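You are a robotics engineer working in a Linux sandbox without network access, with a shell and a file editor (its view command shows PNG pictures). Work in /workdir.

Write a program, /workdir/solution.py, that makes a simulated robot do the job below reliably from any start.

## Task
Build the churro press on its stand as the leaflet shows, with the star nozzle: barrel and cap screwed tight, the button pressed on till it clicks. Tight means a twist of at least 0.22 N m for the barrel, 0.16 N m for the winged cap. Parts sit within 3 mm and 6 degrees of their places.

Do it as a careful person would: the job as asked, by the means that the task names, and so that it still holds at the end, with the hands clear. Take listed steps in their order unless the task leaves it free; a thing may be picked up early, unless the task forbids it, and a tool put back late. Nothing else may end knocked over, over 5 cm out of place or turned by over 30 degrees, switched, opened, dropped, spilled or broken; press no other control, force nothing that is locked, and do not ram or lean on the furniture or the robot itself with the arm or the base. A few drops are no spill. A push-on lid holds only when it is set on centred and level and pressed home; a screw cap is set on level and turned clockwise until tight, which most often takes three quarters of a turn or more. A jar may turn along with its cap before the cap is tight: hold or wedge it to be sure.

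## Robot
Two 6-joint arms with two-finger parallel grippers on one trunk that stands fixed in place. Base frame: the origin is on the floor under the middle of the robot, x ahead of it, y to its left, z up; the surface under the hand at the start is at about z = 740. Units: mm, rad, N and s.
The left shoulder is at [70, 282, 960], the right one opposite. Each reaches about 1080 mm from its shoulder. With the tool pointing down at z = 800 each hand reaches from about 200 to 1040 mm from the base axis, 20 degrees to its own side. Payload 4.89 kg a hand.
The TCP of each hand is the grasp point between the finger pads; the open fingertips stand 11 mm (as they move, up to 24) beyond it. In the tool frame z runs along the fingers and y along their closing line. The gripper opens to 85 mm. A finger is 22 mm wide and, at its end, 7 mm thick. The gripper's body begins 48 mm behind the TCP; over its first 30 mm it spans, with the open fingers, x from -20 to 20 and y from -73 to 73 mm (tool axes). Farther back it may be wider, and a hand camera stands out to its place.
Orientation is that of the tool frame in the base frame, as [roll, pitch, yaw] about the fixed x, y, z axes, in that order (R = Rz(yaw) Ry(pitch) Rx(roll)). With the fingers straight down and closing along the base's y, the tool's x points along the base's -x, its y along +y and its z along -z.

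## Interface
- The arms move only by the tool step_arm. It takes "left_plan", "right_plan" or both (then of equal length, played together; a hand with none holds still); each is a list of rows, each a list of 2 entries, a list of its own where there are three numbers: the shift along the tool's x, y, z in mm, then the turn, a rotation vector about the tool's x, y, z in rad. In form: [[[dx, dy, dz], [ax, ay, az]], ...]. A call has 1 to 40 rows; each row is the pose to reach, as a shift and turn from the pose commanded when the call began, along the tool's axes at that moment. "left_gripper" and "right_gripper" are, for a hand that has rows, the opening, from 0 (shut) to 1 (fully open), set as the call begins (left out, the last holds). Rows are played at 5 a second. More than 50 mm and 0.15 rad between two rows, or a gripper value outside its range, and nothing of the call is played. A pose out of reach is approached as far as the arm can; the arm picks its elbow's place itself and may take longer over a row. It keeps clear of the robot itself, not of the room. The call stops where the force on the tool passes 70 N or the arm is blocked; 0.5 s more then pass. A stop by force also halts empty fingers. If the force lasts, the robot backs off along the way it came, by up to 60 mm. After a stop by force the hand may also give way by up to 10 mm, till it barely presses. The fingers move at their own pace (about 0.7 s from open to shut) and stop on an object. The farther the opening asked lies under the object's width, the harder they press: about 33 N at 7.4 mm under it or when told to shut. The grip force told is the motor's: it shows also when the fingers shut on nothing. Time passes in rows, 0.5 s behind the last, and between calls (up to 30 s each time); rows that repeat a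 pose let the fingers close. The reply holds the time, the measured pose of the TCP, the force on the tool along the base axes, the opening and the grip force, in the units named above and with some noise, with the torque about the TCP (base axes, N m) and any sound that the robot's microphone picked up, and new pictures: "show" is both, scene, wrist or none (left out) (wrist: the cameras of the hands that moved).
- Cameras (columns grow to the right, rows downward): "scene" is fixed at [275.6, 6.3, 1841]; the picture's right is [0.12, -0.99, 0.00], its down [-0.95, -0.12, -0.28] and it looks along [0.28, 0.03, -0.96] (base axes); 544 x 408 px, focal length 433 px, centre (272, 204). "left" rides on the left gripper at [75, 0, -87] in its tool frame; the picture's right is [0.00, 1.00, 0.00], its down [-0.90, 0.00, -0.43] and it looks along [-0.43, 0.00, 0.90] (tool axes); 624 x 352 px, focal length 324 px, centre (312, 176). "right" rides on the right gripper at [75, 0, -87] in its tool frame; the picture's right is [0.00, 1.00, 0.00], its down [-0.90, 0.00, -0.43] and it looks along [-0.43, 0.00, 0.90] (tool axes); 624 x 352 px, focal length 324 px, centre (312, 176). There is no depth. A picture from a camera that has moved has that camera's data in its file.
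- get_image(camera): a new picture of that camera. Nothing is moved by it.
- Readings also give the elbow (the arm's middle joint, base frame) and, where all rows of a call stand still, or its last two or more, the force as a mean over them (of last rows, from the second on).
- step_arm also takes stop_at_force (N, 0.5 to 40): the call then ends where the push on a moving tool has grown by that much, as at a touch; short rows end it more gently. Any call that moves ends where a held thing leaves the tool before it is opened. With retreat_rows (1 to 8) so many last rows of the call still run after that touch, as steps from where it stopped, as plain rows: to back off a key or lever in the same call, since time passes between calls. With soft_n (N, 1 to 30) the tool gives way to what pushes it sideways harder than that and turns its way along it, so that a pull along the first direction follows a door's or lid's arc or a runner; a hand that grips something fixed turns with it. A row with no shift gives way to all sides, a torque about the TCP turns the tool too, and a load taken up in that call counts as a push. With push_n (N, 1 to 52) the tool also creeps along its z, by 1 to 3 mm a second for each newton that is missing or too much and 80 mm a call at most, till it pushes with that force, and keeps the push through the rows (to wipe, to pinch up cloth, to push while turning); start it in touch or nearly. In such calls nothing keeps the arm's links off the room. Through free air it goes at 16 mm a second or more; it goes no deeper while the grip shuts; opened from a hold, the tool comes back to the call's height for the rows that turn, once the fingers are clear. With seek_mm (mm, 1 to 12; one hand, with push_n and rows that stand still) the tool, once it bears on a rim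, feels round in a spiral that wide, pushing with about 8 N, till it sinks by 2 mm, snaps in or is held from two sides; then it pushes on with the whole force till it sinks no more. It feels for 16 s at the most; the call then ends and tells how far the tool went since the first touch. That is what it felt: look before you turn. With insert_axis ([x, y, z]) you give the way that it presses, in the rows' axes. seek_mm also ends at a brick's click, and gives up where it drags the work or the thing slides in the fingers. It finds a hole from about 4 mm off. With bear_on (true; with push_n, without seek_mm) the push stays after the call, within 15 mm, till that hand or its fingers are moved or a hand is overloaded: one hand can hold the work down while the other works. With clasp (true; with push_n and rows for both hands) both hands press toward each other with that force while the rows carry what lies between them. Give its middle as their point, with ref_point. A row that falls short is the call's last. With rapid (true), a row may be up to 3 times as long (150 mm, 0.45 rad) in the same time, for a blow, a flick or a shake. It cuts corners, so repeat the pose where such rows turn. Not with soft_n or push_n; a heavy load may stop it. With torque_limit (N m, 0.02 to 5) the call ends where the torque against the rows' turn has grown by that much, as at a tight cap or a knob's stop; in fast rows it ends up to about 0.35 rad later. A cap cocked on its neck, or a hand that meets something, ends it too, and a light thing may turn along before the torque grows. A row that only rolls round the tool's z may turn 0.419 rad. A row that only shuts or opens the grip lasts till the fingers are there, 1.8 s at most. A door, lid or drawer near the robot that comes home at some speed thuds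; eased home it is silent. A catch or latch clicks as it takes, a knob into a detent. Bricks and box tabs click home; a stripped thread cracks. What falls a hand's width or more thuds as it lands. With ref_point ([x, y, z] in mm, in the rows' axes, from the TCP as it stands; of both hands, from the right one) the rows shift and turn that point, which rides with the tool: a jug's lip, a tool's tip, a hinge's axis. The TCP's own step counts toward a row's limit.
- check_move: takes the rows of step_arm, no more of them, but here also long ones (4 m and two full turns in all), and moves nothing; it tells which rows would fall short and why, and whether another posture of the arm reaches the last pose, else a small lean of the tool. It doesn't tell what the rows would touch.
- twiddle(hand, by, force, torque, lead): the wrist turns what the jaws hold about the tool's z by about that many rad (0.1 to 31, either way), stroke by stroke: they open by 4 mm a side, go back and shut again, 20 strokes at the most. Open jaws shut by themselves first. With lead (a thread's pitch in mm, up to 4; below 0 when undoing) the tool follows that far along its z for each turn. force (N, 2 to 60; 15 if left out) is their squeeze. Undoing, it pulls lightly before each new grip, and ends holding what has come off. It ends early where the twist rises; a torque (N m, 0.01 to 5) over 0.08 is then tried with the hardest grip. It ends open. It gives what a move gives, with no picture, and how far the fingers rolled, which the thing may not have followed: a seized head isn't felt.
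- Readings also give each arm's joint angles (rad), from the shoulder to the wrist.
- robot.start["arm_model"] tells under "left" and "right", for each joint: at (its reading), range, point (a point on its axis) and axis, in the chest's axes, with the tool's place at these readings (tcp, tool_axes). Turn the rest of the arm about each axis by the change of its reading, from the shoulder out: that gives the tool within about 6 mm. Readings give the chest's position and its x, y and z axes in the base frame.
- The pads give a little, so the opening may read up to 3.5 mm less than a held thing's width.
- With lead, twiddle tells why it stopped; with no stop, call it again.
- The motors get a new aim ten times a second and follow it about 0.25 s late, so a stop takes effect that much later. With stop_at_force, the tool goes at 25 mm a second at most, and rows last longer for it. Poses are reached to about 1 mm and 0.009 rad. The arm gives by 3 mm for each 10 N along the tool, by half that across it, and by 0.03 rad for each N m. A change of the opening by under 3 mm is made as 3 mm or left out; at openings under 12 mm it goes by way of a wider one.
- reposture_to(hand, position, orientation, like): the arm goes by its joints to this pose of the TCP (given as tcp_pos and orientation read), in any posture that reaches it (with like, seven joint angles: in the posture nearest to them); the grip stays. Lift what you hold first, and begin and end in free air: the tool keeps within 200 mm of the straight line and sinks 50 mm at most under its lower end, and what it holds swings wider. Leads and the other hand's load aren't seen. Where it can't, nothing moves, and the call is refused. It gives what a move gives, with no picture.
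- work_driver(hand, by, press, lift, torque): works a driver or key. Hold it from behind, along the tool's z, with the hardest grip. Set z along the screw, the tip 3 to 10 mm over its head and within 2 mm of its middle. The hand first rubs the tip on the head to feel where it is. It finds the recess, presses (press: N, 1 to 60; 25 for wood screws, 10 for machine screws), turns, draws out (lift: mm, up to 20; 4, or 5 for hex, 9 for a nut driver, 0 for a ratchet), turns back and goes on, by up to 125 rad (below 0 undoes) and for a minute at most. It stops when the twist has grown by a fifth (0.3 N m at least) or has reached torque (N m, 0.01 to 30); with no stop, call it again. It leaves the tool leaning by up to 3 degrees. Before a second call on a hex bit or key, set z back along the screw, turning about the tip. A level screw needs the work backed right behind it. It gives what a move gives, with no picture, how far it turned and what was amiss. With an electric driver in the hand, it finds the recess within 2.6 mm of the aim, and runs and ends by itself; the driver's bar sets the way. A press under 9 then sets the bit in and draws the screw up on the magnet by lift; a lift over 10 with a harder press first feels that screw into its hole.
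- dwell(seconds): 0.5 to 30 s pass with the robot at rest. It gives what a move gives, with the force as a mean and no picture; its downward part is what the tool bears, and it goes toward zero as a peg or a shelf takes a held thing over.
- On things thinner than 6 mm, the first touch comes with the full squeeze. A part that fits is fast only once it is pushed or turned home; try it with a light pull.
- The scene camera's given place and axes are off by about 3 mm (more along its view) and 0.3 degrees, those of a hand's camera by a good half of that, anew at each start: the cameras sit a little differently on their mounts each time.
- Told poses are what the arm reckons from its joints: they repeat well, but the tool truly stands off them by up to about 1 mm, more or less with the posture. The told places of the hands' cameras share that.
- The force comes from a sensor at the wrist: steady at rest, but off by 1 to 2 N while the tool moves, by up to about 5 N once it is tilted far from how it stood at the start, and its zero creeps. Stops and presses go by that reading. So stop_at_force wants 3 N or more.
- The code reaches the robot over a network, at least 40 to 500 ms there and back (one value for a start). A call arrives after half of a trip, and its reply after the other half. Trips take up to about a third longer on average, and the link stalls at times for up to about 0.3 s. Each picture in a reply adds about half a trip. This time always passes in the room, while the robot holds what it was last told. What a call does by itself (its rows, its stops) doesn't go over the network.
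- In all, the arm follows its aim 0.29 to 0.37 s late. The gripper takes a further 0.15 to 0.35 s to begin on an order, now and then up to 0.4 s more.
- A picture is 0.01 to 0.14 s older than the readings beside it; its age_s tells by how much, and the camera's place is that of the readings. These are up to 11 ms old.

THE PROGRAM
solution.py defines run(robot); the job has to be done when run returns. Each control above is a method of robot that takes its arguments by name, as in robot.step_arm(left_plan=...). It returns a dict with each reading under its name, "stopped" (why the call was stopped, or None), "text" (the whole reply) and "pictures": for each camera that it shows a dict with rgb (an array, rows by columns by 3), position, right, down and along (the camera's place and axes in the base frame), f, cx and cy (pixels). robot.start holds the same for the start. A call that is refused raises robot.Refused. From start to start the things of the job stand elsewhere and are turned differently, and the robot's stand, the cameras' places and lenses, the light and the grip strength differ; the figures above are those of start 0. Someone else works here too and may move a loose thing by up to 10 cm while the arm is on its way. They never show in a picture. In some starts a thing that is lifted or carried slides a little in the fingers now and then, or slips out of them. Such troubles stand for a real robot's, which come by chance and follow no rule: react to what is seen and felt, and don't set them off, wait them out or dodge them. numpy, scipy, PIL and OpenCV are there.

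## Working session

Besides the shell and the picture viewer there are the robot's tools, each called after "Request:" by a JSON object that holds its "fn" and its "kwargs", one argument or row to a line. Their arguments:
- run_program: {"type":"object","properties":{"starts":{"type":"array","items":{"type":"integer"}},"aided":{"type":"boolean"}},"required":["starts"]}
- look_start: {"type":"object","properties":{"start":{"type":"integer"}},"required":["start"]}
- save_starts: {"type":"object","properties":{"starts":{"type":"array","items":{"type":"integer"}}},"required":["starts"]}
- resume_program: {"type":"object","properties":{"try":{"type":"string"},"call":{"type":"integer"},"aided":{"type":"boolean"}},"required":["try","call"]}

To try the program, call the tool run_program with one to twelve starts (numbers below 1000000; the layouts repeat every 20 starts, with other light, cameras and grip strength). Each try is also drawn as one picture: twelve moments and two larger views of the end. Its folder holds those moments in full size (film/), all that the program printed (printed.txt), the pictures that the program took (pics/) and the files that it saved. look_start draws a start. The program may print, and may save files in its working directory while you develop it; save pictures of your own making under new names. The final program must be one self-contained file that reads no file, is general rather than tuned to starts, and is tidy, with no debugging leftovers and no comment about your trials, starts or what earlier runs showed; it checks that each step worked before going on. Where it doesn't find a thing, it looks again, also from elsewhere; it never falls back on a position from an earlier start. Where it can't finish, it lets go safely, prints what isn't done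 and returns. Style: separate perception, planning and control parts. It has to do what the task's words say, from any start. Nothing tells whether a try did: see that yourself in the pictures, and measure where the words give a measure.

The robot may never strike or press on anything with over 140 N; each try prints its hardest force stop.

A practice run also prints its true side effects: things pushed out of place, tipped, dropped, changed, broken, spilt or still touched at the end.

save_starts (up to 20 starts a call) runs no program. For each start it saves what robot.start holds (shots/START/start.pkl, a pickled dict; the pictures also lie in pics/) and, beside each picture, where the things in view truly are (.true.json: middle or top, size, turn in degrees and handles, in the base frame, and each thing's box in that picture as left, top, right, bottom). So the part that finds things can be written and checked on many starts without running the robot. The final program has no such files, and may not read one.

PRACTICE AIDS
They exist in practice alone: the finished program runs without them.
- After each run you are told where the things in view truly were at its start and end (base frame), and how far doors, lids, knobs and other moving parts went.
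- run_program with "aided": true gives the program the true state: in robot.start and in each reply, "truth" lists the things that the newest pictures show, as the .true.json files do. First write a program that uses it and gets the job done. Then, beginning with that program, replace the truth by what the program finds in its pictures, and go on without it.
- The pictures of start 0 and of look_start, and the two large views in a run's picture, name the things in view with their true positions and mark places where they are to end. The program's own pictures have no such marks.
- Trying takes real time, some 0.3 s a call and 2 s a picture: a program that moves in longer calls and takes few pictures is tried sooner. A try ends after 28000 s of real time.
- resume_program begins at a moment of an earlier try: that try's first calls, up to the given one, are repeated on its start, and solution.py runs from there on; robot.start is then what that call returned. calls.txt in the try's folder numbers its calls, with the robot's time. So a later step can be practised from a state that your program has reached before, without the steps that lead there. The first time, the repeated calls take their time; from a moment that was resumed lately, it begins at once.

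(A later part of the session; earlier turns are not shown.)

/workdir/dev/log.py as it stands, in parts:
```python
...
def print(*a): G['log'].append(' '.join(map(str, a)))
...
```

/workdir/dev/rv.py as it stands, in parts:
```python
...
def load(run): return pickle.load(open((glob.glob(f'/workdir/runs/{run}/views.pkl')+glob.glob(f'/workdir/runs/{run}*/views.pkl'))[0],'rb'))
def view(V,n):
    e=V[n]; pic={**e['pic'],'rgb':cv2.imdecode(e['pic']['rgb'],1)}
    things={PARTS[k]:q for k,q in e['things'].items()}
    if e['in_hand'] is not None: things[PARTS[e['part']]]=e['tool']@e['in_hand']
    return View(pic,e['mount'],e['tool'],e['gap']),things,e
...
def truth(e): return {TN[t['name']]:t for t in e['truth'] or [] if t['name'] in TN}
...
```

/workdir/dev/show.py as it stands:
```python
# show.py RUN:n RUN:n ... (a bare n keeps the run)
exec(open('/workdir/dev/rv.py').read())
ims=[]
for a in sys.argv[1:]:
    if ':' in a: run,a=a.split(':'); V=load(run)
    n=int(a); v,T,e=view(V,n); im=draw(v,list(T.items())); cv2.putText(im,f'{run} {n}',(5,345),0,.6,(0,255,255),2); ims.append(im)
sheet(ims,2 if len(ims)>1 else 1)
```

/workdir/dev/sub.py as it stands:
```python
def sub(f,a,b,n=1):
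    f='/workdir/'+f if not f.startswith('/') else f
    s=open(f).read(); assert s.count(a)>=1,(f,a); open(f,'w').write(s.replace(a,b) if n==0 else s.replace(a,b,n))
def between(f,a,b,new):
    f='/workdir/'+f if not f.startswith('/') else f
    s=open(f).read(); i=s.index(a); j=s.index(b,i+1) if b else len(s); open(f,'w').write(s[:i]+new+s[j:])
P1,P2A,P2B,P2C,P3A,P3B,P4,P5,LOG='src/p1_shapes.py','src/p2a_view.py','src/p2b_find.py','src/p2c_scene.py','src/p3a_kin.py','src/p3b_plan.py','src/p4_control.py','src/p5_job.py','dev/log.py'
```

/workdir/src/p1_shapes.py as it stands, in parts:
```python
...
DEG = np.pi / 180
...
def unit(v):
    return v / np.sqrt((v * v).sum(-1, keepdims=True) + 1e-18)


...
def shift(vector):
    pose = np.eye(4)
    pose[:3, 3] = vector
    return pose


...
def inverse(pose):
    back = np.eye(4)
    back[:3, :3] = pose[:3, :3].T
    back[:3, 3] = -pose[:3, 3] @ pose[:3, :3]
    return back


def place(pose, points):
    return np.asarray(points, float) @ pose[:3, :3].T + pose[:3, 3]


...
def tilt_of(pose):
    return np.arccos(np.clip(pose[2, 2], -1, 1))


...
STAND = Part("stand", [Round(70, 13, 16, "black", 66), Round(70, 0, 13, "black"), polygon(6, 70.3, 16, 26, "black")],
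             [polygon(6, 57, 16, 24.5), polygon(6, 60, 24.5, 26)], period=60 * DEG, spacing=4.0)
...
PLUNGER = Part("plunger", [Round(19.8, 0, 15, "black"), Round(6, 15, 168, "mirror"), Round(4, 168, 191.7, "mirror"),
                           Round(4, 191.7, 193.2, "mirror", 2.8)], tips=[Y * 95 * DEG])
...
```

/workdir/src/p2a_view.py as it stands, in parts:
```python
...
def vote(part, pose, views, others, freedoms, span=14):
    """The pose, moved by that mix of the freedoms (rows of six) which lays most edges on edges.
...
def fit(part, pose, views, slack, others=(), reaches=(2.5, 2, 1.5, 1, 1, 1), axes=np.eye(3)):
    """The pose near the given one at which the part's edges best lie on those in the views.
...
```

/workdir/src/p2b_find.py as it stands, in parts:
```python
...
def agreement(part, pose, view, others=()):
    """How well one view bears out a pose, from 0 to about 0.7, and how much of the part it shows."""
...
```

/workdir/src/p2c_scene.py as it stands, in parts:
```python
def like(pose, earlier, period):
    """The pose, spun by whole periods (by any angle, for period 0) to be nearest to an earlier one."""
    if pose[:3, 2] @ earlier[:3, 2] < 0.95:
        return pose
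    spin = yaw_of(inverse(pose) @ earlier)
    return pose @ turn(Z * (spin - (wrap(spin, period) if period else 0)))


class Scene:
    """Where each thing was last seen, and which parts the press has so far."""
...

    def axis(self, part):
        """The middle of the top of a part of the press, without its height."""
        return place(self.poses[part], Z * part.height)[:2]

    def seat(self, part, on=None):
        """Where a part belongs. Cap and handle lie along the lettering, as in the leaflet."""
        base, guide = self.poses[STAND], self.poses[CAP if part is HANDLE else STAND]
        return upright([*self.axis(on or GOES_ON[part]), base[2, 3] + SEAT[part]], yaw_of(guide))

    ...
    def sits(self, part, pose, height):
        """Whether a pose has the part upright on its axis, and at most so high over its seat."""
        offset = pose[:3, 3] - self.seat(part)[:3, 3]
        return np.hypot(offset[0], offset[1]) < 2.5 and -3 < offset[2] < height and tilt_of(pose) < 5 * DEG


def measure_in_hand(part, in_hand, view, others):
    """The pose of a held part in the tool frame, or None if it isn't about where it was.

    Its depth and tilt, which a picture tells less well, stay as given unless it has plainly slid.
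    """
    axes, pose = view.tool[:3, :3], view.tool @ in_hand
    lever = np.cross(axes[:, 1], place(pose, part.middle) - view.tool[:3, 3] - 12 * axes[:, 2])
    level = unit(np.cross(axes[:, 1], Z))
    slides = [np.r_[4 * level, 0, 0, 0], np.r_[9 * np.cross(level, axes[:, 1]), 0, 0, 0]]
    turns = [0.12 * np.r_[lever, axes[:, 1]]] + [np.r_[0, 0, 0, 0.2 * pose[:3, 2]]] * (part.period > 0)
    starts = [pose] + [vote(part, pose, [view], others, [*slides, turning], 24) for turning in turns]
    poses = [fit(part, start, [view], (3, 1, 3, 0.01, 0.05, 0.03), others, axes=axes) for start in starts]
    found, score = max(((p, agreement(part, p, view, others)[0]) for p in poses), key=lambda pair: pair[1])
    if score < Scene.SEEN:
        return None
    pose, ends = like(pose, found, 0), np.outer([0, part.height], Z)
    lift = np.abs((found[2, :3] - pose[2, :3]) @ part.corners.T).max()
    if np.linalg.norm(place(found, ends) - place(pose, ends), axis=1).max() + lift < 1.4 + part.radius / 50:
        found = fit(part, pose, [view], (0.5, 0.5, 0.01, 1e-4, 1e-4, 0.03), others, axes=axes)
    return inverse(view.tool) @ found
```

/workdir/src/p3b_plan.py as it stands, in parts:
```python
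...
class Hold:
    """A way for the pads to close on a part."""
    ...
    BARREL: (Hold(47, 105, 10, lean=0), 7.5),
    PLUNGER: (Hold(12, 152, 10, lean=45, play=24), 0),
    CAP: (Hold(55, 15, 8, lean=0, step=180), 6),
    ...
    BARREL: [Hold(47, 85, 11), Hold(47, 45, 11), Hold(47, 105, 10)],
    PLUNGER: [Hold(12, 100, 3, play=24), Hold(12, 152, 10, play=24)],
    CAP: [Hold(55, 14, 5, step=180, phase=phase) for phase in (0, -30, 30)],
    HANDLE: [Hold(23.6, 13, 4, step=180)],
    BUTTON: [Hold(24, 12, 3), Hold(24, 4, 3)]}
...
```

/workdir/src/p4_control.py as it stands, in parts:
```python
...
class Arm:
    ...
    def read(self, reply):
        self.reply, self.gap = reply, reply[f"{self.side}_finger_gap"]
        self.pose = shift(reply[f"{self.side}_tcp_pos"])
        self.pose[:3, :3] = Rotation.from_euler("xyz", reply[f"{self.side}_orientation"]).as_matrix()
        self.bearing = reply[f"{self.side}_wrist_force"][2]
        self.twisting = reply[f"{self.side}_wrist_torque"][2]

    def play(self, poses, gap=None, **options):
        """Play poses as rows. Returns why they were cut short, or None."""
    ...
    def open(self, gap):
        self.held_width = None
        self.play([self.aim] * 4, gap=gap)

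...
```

```bash
cd /workdir && python3 dev/st.py 032
```

```text
032_start6 barrel@p29:slid(0.6,-0.1,-1.4;0.,0.6,-0.4) | t838 END built 9 cpu 39 
032_start7 stock missing [] rest 9.2s [('seal rest', 'err[ 9.  -5.7  0.1] tilt0/0')] standyaw 176 176.0 | ring@p11:! stopped in row 9 (left hand): the held thing left the tool   | "nozzle ring: it slipped out of the fingers" | nozzle@p23:slid(0.7,-0.,-1.;0.,1.8,-0.1) | barrel@p33:slid(-0.4,0.3,-1.4;-0.,-1.,-0.2) | barrel@p45:slid(-0.5,-0.1,-1.1;-0.,-0.9,-0.1) | barrel@p58:handNONE | barrel@p61:slid(-0.6,0.,-0.6;0.,-0.7,0.) | barrel@p65:slid(-0.4,0.3,-0.8;-0.,-0.9,-0.1) | barrel@p90:slid(-0.7,0.1,-0.9;-0.,-0.8,-0.) | "Stopped, because the barrel couldn't be put in place. Not done: barrel, plunger," | t756 END built 4 cpu 85 
032_start13 "Stopped, because the button couldn't be put in place. Not done: button" | t1265 END built 8 cpu 89 
032_start14 stand@p11:! stopped in row 4 (left hand): the held thing left the tool   | "stand: it slipped out of the fingers" | barrel@p33:! stopped in row 6 (right hand): the held thing left the tool   | "barrel: it slipped out of the fingers" | plunger@p47:slid(-0.3,0.8,1.5;-0.,1.,0.1) | plunger@p49:slid(-5.7,0.6,6.6;-0.,-3.3,0.3) | "plunger: the press isn't where it was" | plunger@p50:slid(-3.3,-0.3,3.2;0.,-1.2,-0.2) | plunger@p51:slid(-4.4,-0.6,4.5;0.,-3.1,-0.3) | "plunger: the press isn't where it was" | plunger@p53:seek | "plunger: it doesn't go in" | plunger@p55:slid(3.1,0.1,4.5;-0.,0.3,0.) | ... | "plunger: it doesn't go in" | t936 END built 9 cpu 57 
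032_start15 barrel@p29:slid(-0.2,-0.1,0.2;0.,-0.7,-0.3) | barrel@p30:slid(-3.7,0.1,-3.2;-0.,0.,0.3) | t673 END built 9 cpu 39 
032_start16 stock missing [] rest 8.5s [('seal rest', 'err[-10.1   6.4   0.1] tilt0/0')] standyaw -9 -9.0 | ring@p13:seek | barrel@p29:slid(-0.4,0.4,-0.;0.3,0.,0.8) | barrel@p30:slid(-2.9,-0.,-2.4;-0.,0.4,0.1) | plunger@p39:slid(0.3,0.8,2.3;-0.1,0.9,0.2) | plunger@p40:slid(2.,-0.5,5.1;0.1,0.8,-0.3) | cap@p45:slid(-1.3,0.,1.6;0.1,-1.,-0.) | t769 END built 9 cpu 38 
032_start17 plunger@p43:notfound | plunger@p50:handNONE | "plunger: it doesn't lie in the fingers as it should" | t800 END built 9 cpu 45 
032_start18 ring@p12:slid(0.6,-0.1,3.6;0.4,0.3,0.1) | plunger@p40:handNONE | "plunger: it doesn't lie in the fingers as it should" | plunger@p41:handNONE | "plunger: it doesn't lie in the fingers as it should" | plunger@p42:handNONE | "plunger: it doesn't lie in the fingers as it should" | plunger@p43:handNONE | "plunger: it doesn't lie in the fingers as it should" | plunger@p44:slid(7.7,-0.8,-1.4;0.3,3.5,-0.2) | plunger@p47:slid(0.5,0.3,2.1;-0.1,0.9,0.) | t767 END built 9 cpu 41 
032_start19 stock missing [] rest 10.1s [('seal rest', 'err[-9.4  3.3  0.1] tilt0/0')] standyaw 75 75.0 | barrel@p29:slid(-0.2,0.4,-1.8;-0.,2.4,0.4) | t762 END built 9 cpu 38 
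```

```bash
cd /workdir && sed -n '/== barrel/,$p' runs/032_start7/log.txt | head -26 | cut -c1-130 | grep -v "plan None"; echo; sed -n '/== button/,$p' runs/032_start13/log.txt | head -16 | cut -c1-130; echo;  sed -n '/== plunger/,/== winged/p' runs/032_start14/log.txt | cut -c1-150 | grep -v " plan\| find"; python3 dev/show.py 032_start14:49 50 51 53 032_start17:43 50 032_start18:40 42
```

```text
[100 p30 t215] == barrel
[100 p30 t215]  plan ('right', False, 'lean0', array([ 471.7, -209.6,  767.5])) 0.8s
[104 p31 t228]  find barrel True 0.38 err[-0.1 -0.1 -0.4] tilt90/90 0.3s
[104 p31 t228]  plan ('right', False, 'lean0', array([ 471.8, -209.8,  767.5])) 0.8s
[106 p32 t234]  find barrel True 0.43 err[ 0.1  0.3 -0.2] tilt90/90 0.3s
[110 p32 t243]  shut 46.8 25.5
[112 p33 t246]  hand SLID 0.43 d [-0.4  0.3 -1.4] [-0.  -1.  -0.2] err[ 0.5 -0.1  0.7] tilt91/90
[114 p34 t248]  hand 0.43 d [-0.   0.1 -0. ] [-0. -0. -0.] err[ 0.3 -0.1  0.9] tilt90/89
[116 p34 t252]  touch True z764.7 [-0.1 -0.1 -0.4]
[118 p34 t256]  plan ('right', False, 'lean1', array([ 472.3, -209.9,  767.5])) 0.6s
[121 p35 t263]  find barrel True 0.41 err[-0.4 -0.1  0.1] tilt91/90 0.3s
[121 p35 t263]  plan ('right', False, 'lean1', array([ 470.5, -207.8,  767.5])) 0.8s
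[123 p36 t270]  find barrel True 0.43 err[-0.   0.3  0.1] tilt91/90 0.3s
[127 p36 t279]  shut 46.4 25.8
[129 p37 t281]  hand 0.38 d [0.3 0.1 0. ] [ 0.  -0.  -0.1] err[-0.5  0.4  0.9] tilt91/90
[131 p38 t284]  hand 0.39 d [0.  0.1 0. ] [ 0. -0. -0.] err[-0.3  0.5  0.7] tilt90/89
[133 p38 t287]  touch True z764.0 [ 0.2 -0.2  0.1]

[338 p65 t727] == button
[338 p65 t727]  plan None 0.0s
[338 p65 t727]  plan ('right', False, 'lean0', array([729.3, -30.2, 744. ])) 0.5s
[343 p66 t742]  find button True 0.54 err[ 0.9  0.5 -0. ] tilt0/0 0.1s
[343 p66 t742]  plan None 0.1s
[343 p66 t742]  plan ('right', False, 'lean0', array([729.9, -29.5, 744. ])) 0.5s
[345 p67 t749]  find button True 0.55 err[0.6 0.3 0.1] tilt0/0 0.1s
[349 p67 t757]  shut 23.5 36.0
[351 p68 t759]  hand 0.48 d [ 0.  0. -0.] [ 0. -0. -0.] err[ 0.5  0.2 -0.2] tilt0/0
[353 p69 t764]  hand 0.49 d [-0.  0. -0.] [ 0. -0.  0.] err[1.  0.2 0.3] tilt0/0
[355 p69 t767]  touch True z740.0 [-0.3  0.4  1.6]
[357 p69 t770]  plan None 0.1s
[357 p69 t770]  plan ('right', False, 'lean0', array([730.2, -29.7, 744. ])) 1.0s
[360 p70 t778]  find button True 0.52 err[0.7 0.5 0. ] tilt0/0 0.1s
[360 p70 t778]  plan None 0.1s
[360 p70 t778]  plan ('right', False, 'lean0', array([729.7, -29.5, 744. ])) 0.9s

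[199 p44 t449] == plunger
[207 p46 t472]  shut 12.0 40.1
[209 p47 t474]  hand SLID 0.54 d [-0.3  0.8  1.5] [-0.   1.   0.1] err[ 0.9  0.4 -1. ] tilt1/0
[212 p48 t481]  hand 0.59 d [ 0.  -0.2  0. ] [-0.  -0.  -0.2] err[ 0.7 -0.3 -1. ] tilt0/1
[212 p48 t481]  base False 0.00 err[ 0.3  0.5 -0.9] tilt0/0 | e ring 0.00 [-0.   0.5] | barrel 0.31 [ 0.1 -0.2]
[214 p49 t486]  hand SLID 0.45 d [-5.7  0.6  6.6] [-0.  -3.3  0.3] err[-1.6  0.9 -0.7] tilt43/39
plunger: the press isn't where it was
[216 p50 t490]  hand SLID 0.49 d [-3.3 -0.3  3.2] [ 0.  -1.2 -0.2] err[ 0.5  0.  -2.2] tilt1/4
[216 p50 t490]  base False 0.00 err[ 1.   0.2 -1.1] tilt0/0 | e ring 0.00 [-0.   0.4] | barrel 0.33 [ 0.  -0.3]
[218 p51 t495]  hand SLID 0.55 d [-4.4 -0.6  4.5] [ 0.  -3.1 -0.3] err[ 0.   0.2 -1.4] tilt38/37
plunger: the press isn't where it was
[220 p52 t499]  hand 0.51 d [-0.1 -0.2  0. ] [-0.  -0.  -0.2] err[ 0.3 -0.3 -1.8] tilt0/1
[220 p52 t499]  base True 0.41 err[ 1.3  0.3 -1. ] tilt0/0 | e ring 0.41 [ 0.1 -0.6] | barrel 0.54 [ 0.9 -0.4]
[222 p53 t504]  hand 0.50 d [0. 0. 0.] [0. 0. 0.] err[ 0.1 -0.3 -1.3] tilt0/1
[224 p53 t507]  touch True h129.1 [-1.6  0.6  1.8]
[225 p53 t524]   !   e first touch: [3.1, 0.4, 0.0]
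[226 p53 t526]  push (8,) {'seek': 3} 3.1 h129.3
[227 p53 t527]  touch True h129.3 [-2.4  0.7  1.9]
plunger: it doesn't go in
[229 p54 t531]  hand 0.43 d [ 0.1 -0.4 -0. ] [-0.1 -0.  -0.3] err[-0.8  0.1  2.7] tilt0/2
[229 p54 t531]  base True 0.45 err[ 1.7  0.7 -1.7] tilt0/0 | e ring 0.43 [ 0.8 -0.6] | barrel 0.53 [ 1.5 -0.5]
[231 p55 t536]  hand SLID 0.53 d [3.1 0.1 4.5] [-0.   0.3  0. ] err[ 0.9  0.1 -0.1] tilt1/2
[233 p55 t538]  touch True h131.4 [-1.1  0.8  1.6]
[234 p55 t556]   !   irst touch: [-0.2, -2.4, -0.2]
[235 p55 t557]  push (8,) {'seek': 3} 3.7 h131.1
[236 p55 t558]  touch True h131.2 [-1.   1.5  1.4]
plunger: it doesn't go in
[238 p56 t564]  hand 0.42 d [ 0.4  0.3 -0. ] [0.1 0.  0.3] err[-0.4 -0.   2.1] tilt1/2
[240 p56 t567]  touch True z742.9 [-0.7  0.4  1.4]
[253 p58 t600]  shut 11.7 40.9
[255 p59 t602]  hand 0.44 d [-0.  0.  0.] [ 0.1 -0.   1.3] err[-0.3  0.6 -0.6] tilt0/0
[257 p60 t608]  hand 0.50 d [ 0.  -0.1  0. ] [ 0.  -0.   0.1] err[ 0.3  0.6 -0. ] tilt0/0
[257 p60 t608]  base True 0.38 err[ 1.1  0.1 -1.6] tilt0/0 | e ring 0.52 [-0.1  0. ] | barrel 0.49 [ 0.6 -0.1]
[259 p61 t612]  hand 0.44 d [0.1 0.2 0. ] [0.  0.  0.2] err[-0.6  0.2 -0.5] tilt0/0
[264 p61 t630]  touch True h1.7 [-0.1 -0.2  0.1]
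[269 p62 t638]  seated plunger True 0.33 [ 0.1 -0.   0.8] err[ 1.1 -0.  -1.2] tilt0/0
[269 p62 t638] == winged cap
```

View /workdir/tmp/a.png

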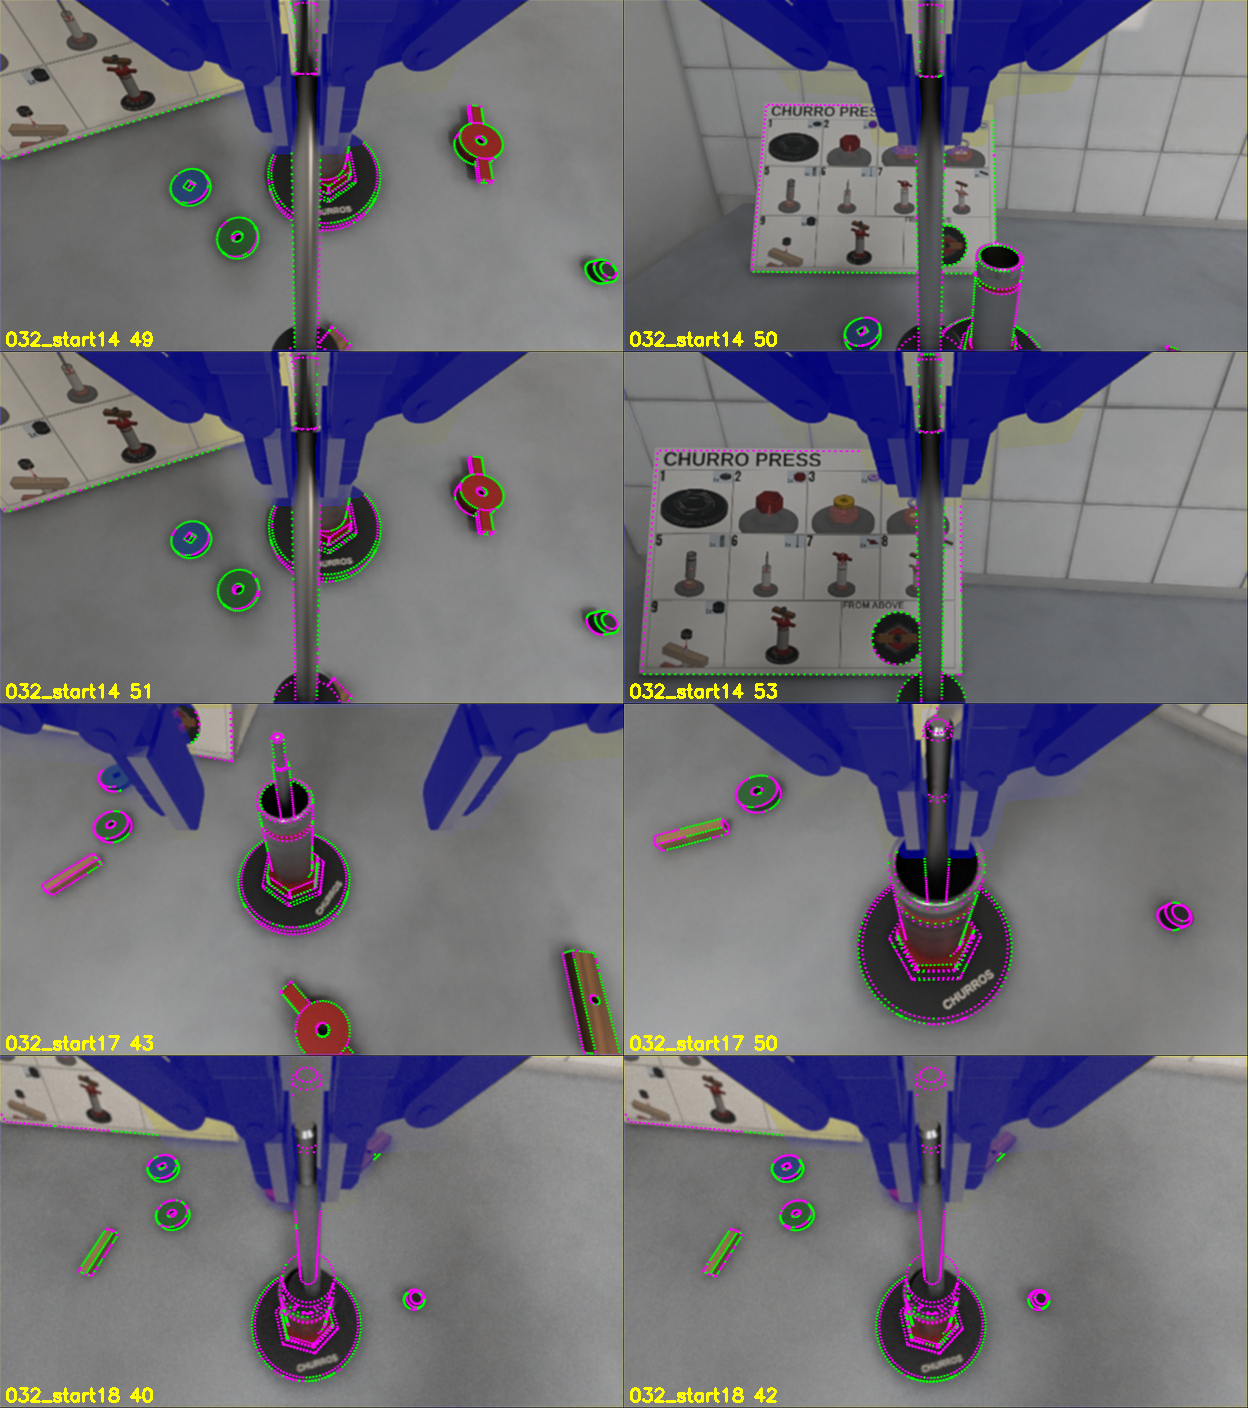

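```bash
cd /workdir && sed -n '/== plunger/,/== winged/p' runs/032_start17/log.txt | cut -c1-140 | grep -v " plan"; grep -h "seated\|touch True h" runs/03[2]*/log.txt runs/028*/log.txt | awk '{ if ($4=="touch") t=$6; else print $5,$6,$7,$8,t,$9,$10,$11,$12,$13 }' | grep plunger | cut -c1-90
```

```text
[170 p36 t380] == plunger
[173 p37 t387]  find plunger True 0.39 err[ 0.8 -0.7 -0.4] tilt0/0 0.8s
[175 p38 t392]  find plunger True 0.40 err[ 0.3 -0.4 -0.4] tilt0/0 0.9s
[179 p38 t403]  shut 11.5 36.1
[181 p39 t406]  hand 0.38 d [-0.3 -0.3 -0. ] [-0.   0.   0.1] err[ 0.4 -0.3 -0.1] tilt0/0
[184 p40 t413]  hand 0.35 d [-0.1 -0.  -0. ] [-0.   0.   0.1] err[ 0.3 -0.2 -0.8] tilt0/0
[184 p40 t413]  base True 0.39 err[ 0.  -0.9 -1.8] tilt0/0 | e ring 0.40 [0.1 0.1] | barrel 0.30 [-2.1  0.2]
[186 p41 t416]  hand 0.36 d [-0.1 -0.  -0. ] [-0.   0.   0.1] err[ 0.3  0.1 -1. ] tilt0/0
[191 p41 t434]  touch True h1.6 [ 1.1 -0.6  0.8]
[196 p42 t443]  seated plunger True 0.31 [ 2.6 -0.5  0. ] err[ 0.2 -1.5 -2.2] tilt1/0
[198 p43 t447]  find plunger False 0.18  0.9s
[200 p44 t453]  find plunger False 0.00  0.1s
[202 p45 t458]  find plunger False 0.00  0.8s
[204 p46 t463]  find plunger False 0.00  1.1s
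[208 p47 t474]  find plunger False 0.00  0.1s
[210 p48 t479]  find plunger True 0.31 err[ 1.1 -1.6 -2.2] tilt1/0 1.4s
[214 p49 t492]  find plunger True 0.29 err[ 0.5 -1.4 -2.2] tilt1/0 0.3s
[218 p49 t503]  shut 11.9 35.9
[220 p50 t505]  hand NONE
plunger: it doesn't lie in the fingers as it should
[222 p51 t510]  hand 0.37 d [-0.1  0.   0. ] [-0. -0. -0.] err[ 0.3 -0.3 -2.1] tilt0/0
[222 p51 t510]  base True 0.36 err[ 0.5 -0.6 -1.8] tilt0/0 | e ring 0.45 [-0.8 -0.4] | barrel 0.36 [-1.7 -0.2]
[224 p52 t513]  hand 0.36 d [ 0.1 -0.   0. ] [-0.  0. -0.] err[ 0.   0.2 -1.6] tilt0/1
[229 p52 t532]  touch True h0.5 [ 0.4 -0.4  0.1]
[234 p53 t540]  seated plunger True 0.31 [ 1.3 -0.1  0.2] err[ 0.9 -0.9 -2. ] tilt1/0
[234 p53 t540] == winged cap
plunger True 0.38 [-0.7 h0.6 -0.4 -0.1] err[-0.8 -0.3 -1.2]
plunger True 0.33 [ h1.7 0.1 -0. 0.8] err[ 1.1
plunger True 0.36 [1.9 h1.5 1.1 0.1] err[ 0.7 0.7
plunger True 0.32 [ h-2.1 0.9 -0.7 -0.1] err[ 0.9
plunger True 0.31 [ h1.6 2.6 -0.5 0. ] err[
plunger True 0.31 [ h0.5 1.3 -0.1 0.2] err[ 0.9
plunger True 0.26 [ h0.3 1.1 -0.5 0.2] err[ 0.5
plunger True 0.39 [-0.5 h1.0 -1. 0.2] err[-0. -1.4 -1.4]
plunger True 0.35 [-2. h-0.1 0.4 -0.2] err[-1. 0.6 -0.5]
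plunger True 0.22 [-0.4 h0.7 0.3 0.6] err[ 0.1 0.8
plunger True 0.39 [-1.8 h1.1 1.4 0.5] err[-0.8 0.4 -0.5]
plunger True 0.31 [ h1.3 0.2 -0.5 0.6] err[-0.6 0.3
plunger True 0.43 [ h0.8 1.2 -0.3 0.5] err[ 1.3
plunger True 0.23 [-0.8 h0.1 0.8 0.5] err[-0.2 0.5 -0.1]
plunger True 0.37 [0.7 h1.7 0.6 0.9] err[ 0.1 -0.3
plunger True 0.38 [-0.9 h1.1 -0.2 0.7] err[-0.6 -0.7 -0.9]
```

```bash
cd /workdir && cat > /tmp/e.py <<'EOF'
exec(open('/workdir/dev/sub.py').read())
sub(P3B,"PLUNGER: (Hold(12, 152, 10, lean=45, play=24), 0),","PLUNGER: (Hold(12, 144, 10, lean=15, play=24), 0),")
sub(P3B,"PLUNGER: [Hold(12, 100, 3, play=24), Hold(12, 152, 10, play=24)],","PLUNGER: [Hold(12, 70, 3, play=24), Hold(12, 110, 5, play=24), Hold(12, 144, 10, play=24)],")
sub(P3B,"HANDLE: [Hold(23.6, 13, 4, step=180)],","HANDLE: [Hold(23.6, 11, 8, step=180)],")
# scene
between(P2C,'    def axis(self','    def seat(','''    def axis(self, part):
        """The middle of the top of a part of the press. Only the plunger has much play."""
        centre = self.poses[STAND][:2, 3]
        offset = place(self.poses[part], Z * part.height)[:2] - centre
        return centre + offset / max(1, np.linalg.norm(offset) / (8 if part is PLUNGER else 1.2))

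''')
between(P2C,'        offset = pose[:3, 3] - self.seat','\n\ndef measure_in_hand','''        offset = place(pose, part.middle) - place(self.seat(part), part.middle)
        return (np.hypot(offset[0], offset[1]) < 2.3 + part.height / 100 and -3 < offset[2] < height
                and tilt_of(pose) < 5 * DEG)
''')
between(P2C,'def measure_in_hand',None,'''def measure_in_hand(part, in_hand, view, others):
    """The pose of a held part in the tool frame, or None if it isn't about where it was.

    What a picture tells less well, its depth and a flat part's tilt, stays as given unless it has plainly slid.
    """
    axes, pose, long = view.tool[:3, :3], view.tool @ in_hand, part.height > 100
    lever = np.cross(axes[:, 1], place(pose, part.middle) - view.tool[:3, 3] - 12 * axes[:, 2])
    level = unit(np.cross(axes[:, 1], Z))
    down = np.cross(level, axes[:, 1])
    slides = [np.r_[4 * level, 0, 0, 0], np.r_[9 * down, 0, 0, 0]]
    turns = [0.12 * np.r_[lever, axes[:, 1]]] + [np.r_[0, 0, 0, 0.2 * pose[:3, 2]]] * (part.period > 0)
    starts = [pose] + [vote(part, shift(down * sunk) @ pose, [view], others, [*slides, turning], 24)
                       for turning in turns for sunk in ((0, 14, 28) if long else (0,))]
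    poses = [fit(part, start, [view], (3, 1, 3, 0.01, 0.05, 0.03), others, axes=axes) for start in starts]
    found, score = max(((p, agreement(part, p, view, others)[0]) for p in poses), key=lambda pair: pair[1])
    if score < Scene.SEEN:
        return None
    pose, ends = like(pose, found, 0), np.outer([0, part.height], Z)
    lift = np.abs((found[2, :3] - pose[2, :3]) @ part.corners.T).max()
    if np.linalg.norm(place(found, ends) - place(pose, ends), axis=1).max() + lift < 1.4 + part.radius / 50:
        tilts = (0.003, 0.01) if long else (1e-4, 1e-4)
        found = fit(part, pose, [view], (0.5, 0.5, 0.01, *tilts, 0.03), others, axes=axes)
    return inverse(view.tool) @ found
''')
EOF
python3 /tmp/e.py; cat > dev/t13.py <<'EOF'
exec(open('/workdir/dev/rv.py').read())
for run,ns in (('032_start18',(39,40,41,47)),('032_start14',(47,48,52,53,54,59,60,61)),('032_start17',(39,40,41)),('032_start16',(39,40,41))):
    V=load(run)
    for n in ns:
        v,T,e=view(V,n); t=truth(e)[PLUNGER]; t0=time.time()
        r=measure_in_hand(PLUNGER,e['in_hand'],v,[(p,q) for p,q in T.items() if p is not PLUNGER])
        if r is None: print(run,n,None); continue
        p=v.tool@r; print(run,n,(r-e['in_hand'])[:3,3],place(p,PLUNGER.middle)-t['centre'],np.degrees(p[:2,2]),t['tilt'],round(time.time()-t0,2))
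EOF
python3 dev/t13.py; python3 -c "
import numpy as np
y=np.array([0,1,0.]);Z=np.array([0,0,1.]);l=np.cross(y,Z);print(np.cross(l,y))"
```

```text
032_start18 39 [0.46 0.73 0.  ] [-0.04 -0.41 -0.09] [0.05 0.18] 0 0.11
032_start18 40 None
032_start18 41 None
032_start18 47 [0.51 0.28 2.09] [ 1.62  0.25 -2.74] [0.76 0.01] 0 0.08
032_start14 47 [-0.28  0.8   1.5 ] [ 0.93  0.4  -1.02] [ 1.1  -0.13] 0 0.05
032_start14 48 [ 0.04 -0.17 -0.02] [ 0.72 -0.28 -1.01] [0.18 0.1 ] 1 0.08
032_start14 52 [-0.16 -0.17  0.09] [ 0.29 -0.28 -1.78] [-0.01 -0.04] 1 0.1
032_start14 53 [ 0.05  0.05 -0.01] [ 0.09 -0.33 -1.31] [-0.34  0.28] 1 0.08
032_start14 54 [ 0.72 -0.41 -0.41] [-0.83  0.1   2.65] [0.49 0.4 ] 2 0.1
032_start14 59 [-0.2   0.02  0.05] [-0.29  0.6  -0.55] [-0.07 -0.18] 0 0.1
032_start14 60 [-0.02 -0.08  0.01] [ 0.27  0.64 -0.04] [-0.22 -0.1 ] 0 0.11
032_start14 61 [ 0.19  0.14 -0.02] [-0.62  0.21 -0.47] [-0.14 -0.13] 0 0.12
032_start17 39 [-0.1  -0.17 -0.  ] [ 0.47 -0.29 -0.12] [0.24 0.15] 0 0.12
032_start17 40 [ 0.55  0.03 -0.  ] [ 0.2  -0.26 -0.82] [0.45 0.14] 0 0.13
032_start17 41 [ 0.75  0.13 -0.  ] [-0.05  0.05 -1.02] [0.48 0.13] 0 0.22
032_start16 39 [0.32 0.76 2.31] [ 1.94 -1.58 -2.86] [ 0.65 -0.64] 0 0.06
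032_start16 40 [ 1.97 -0.49  5.11] [ 2.32 -1.5  -4.22] [ 0.68 -0.19] 1 0.12
032_start16 41 [ 0.06 -0.06 -0.01] [ 2.82 -1.68 -4.25] [-0.   -0.06] 2 0.13
[0. 0. 1.]
```

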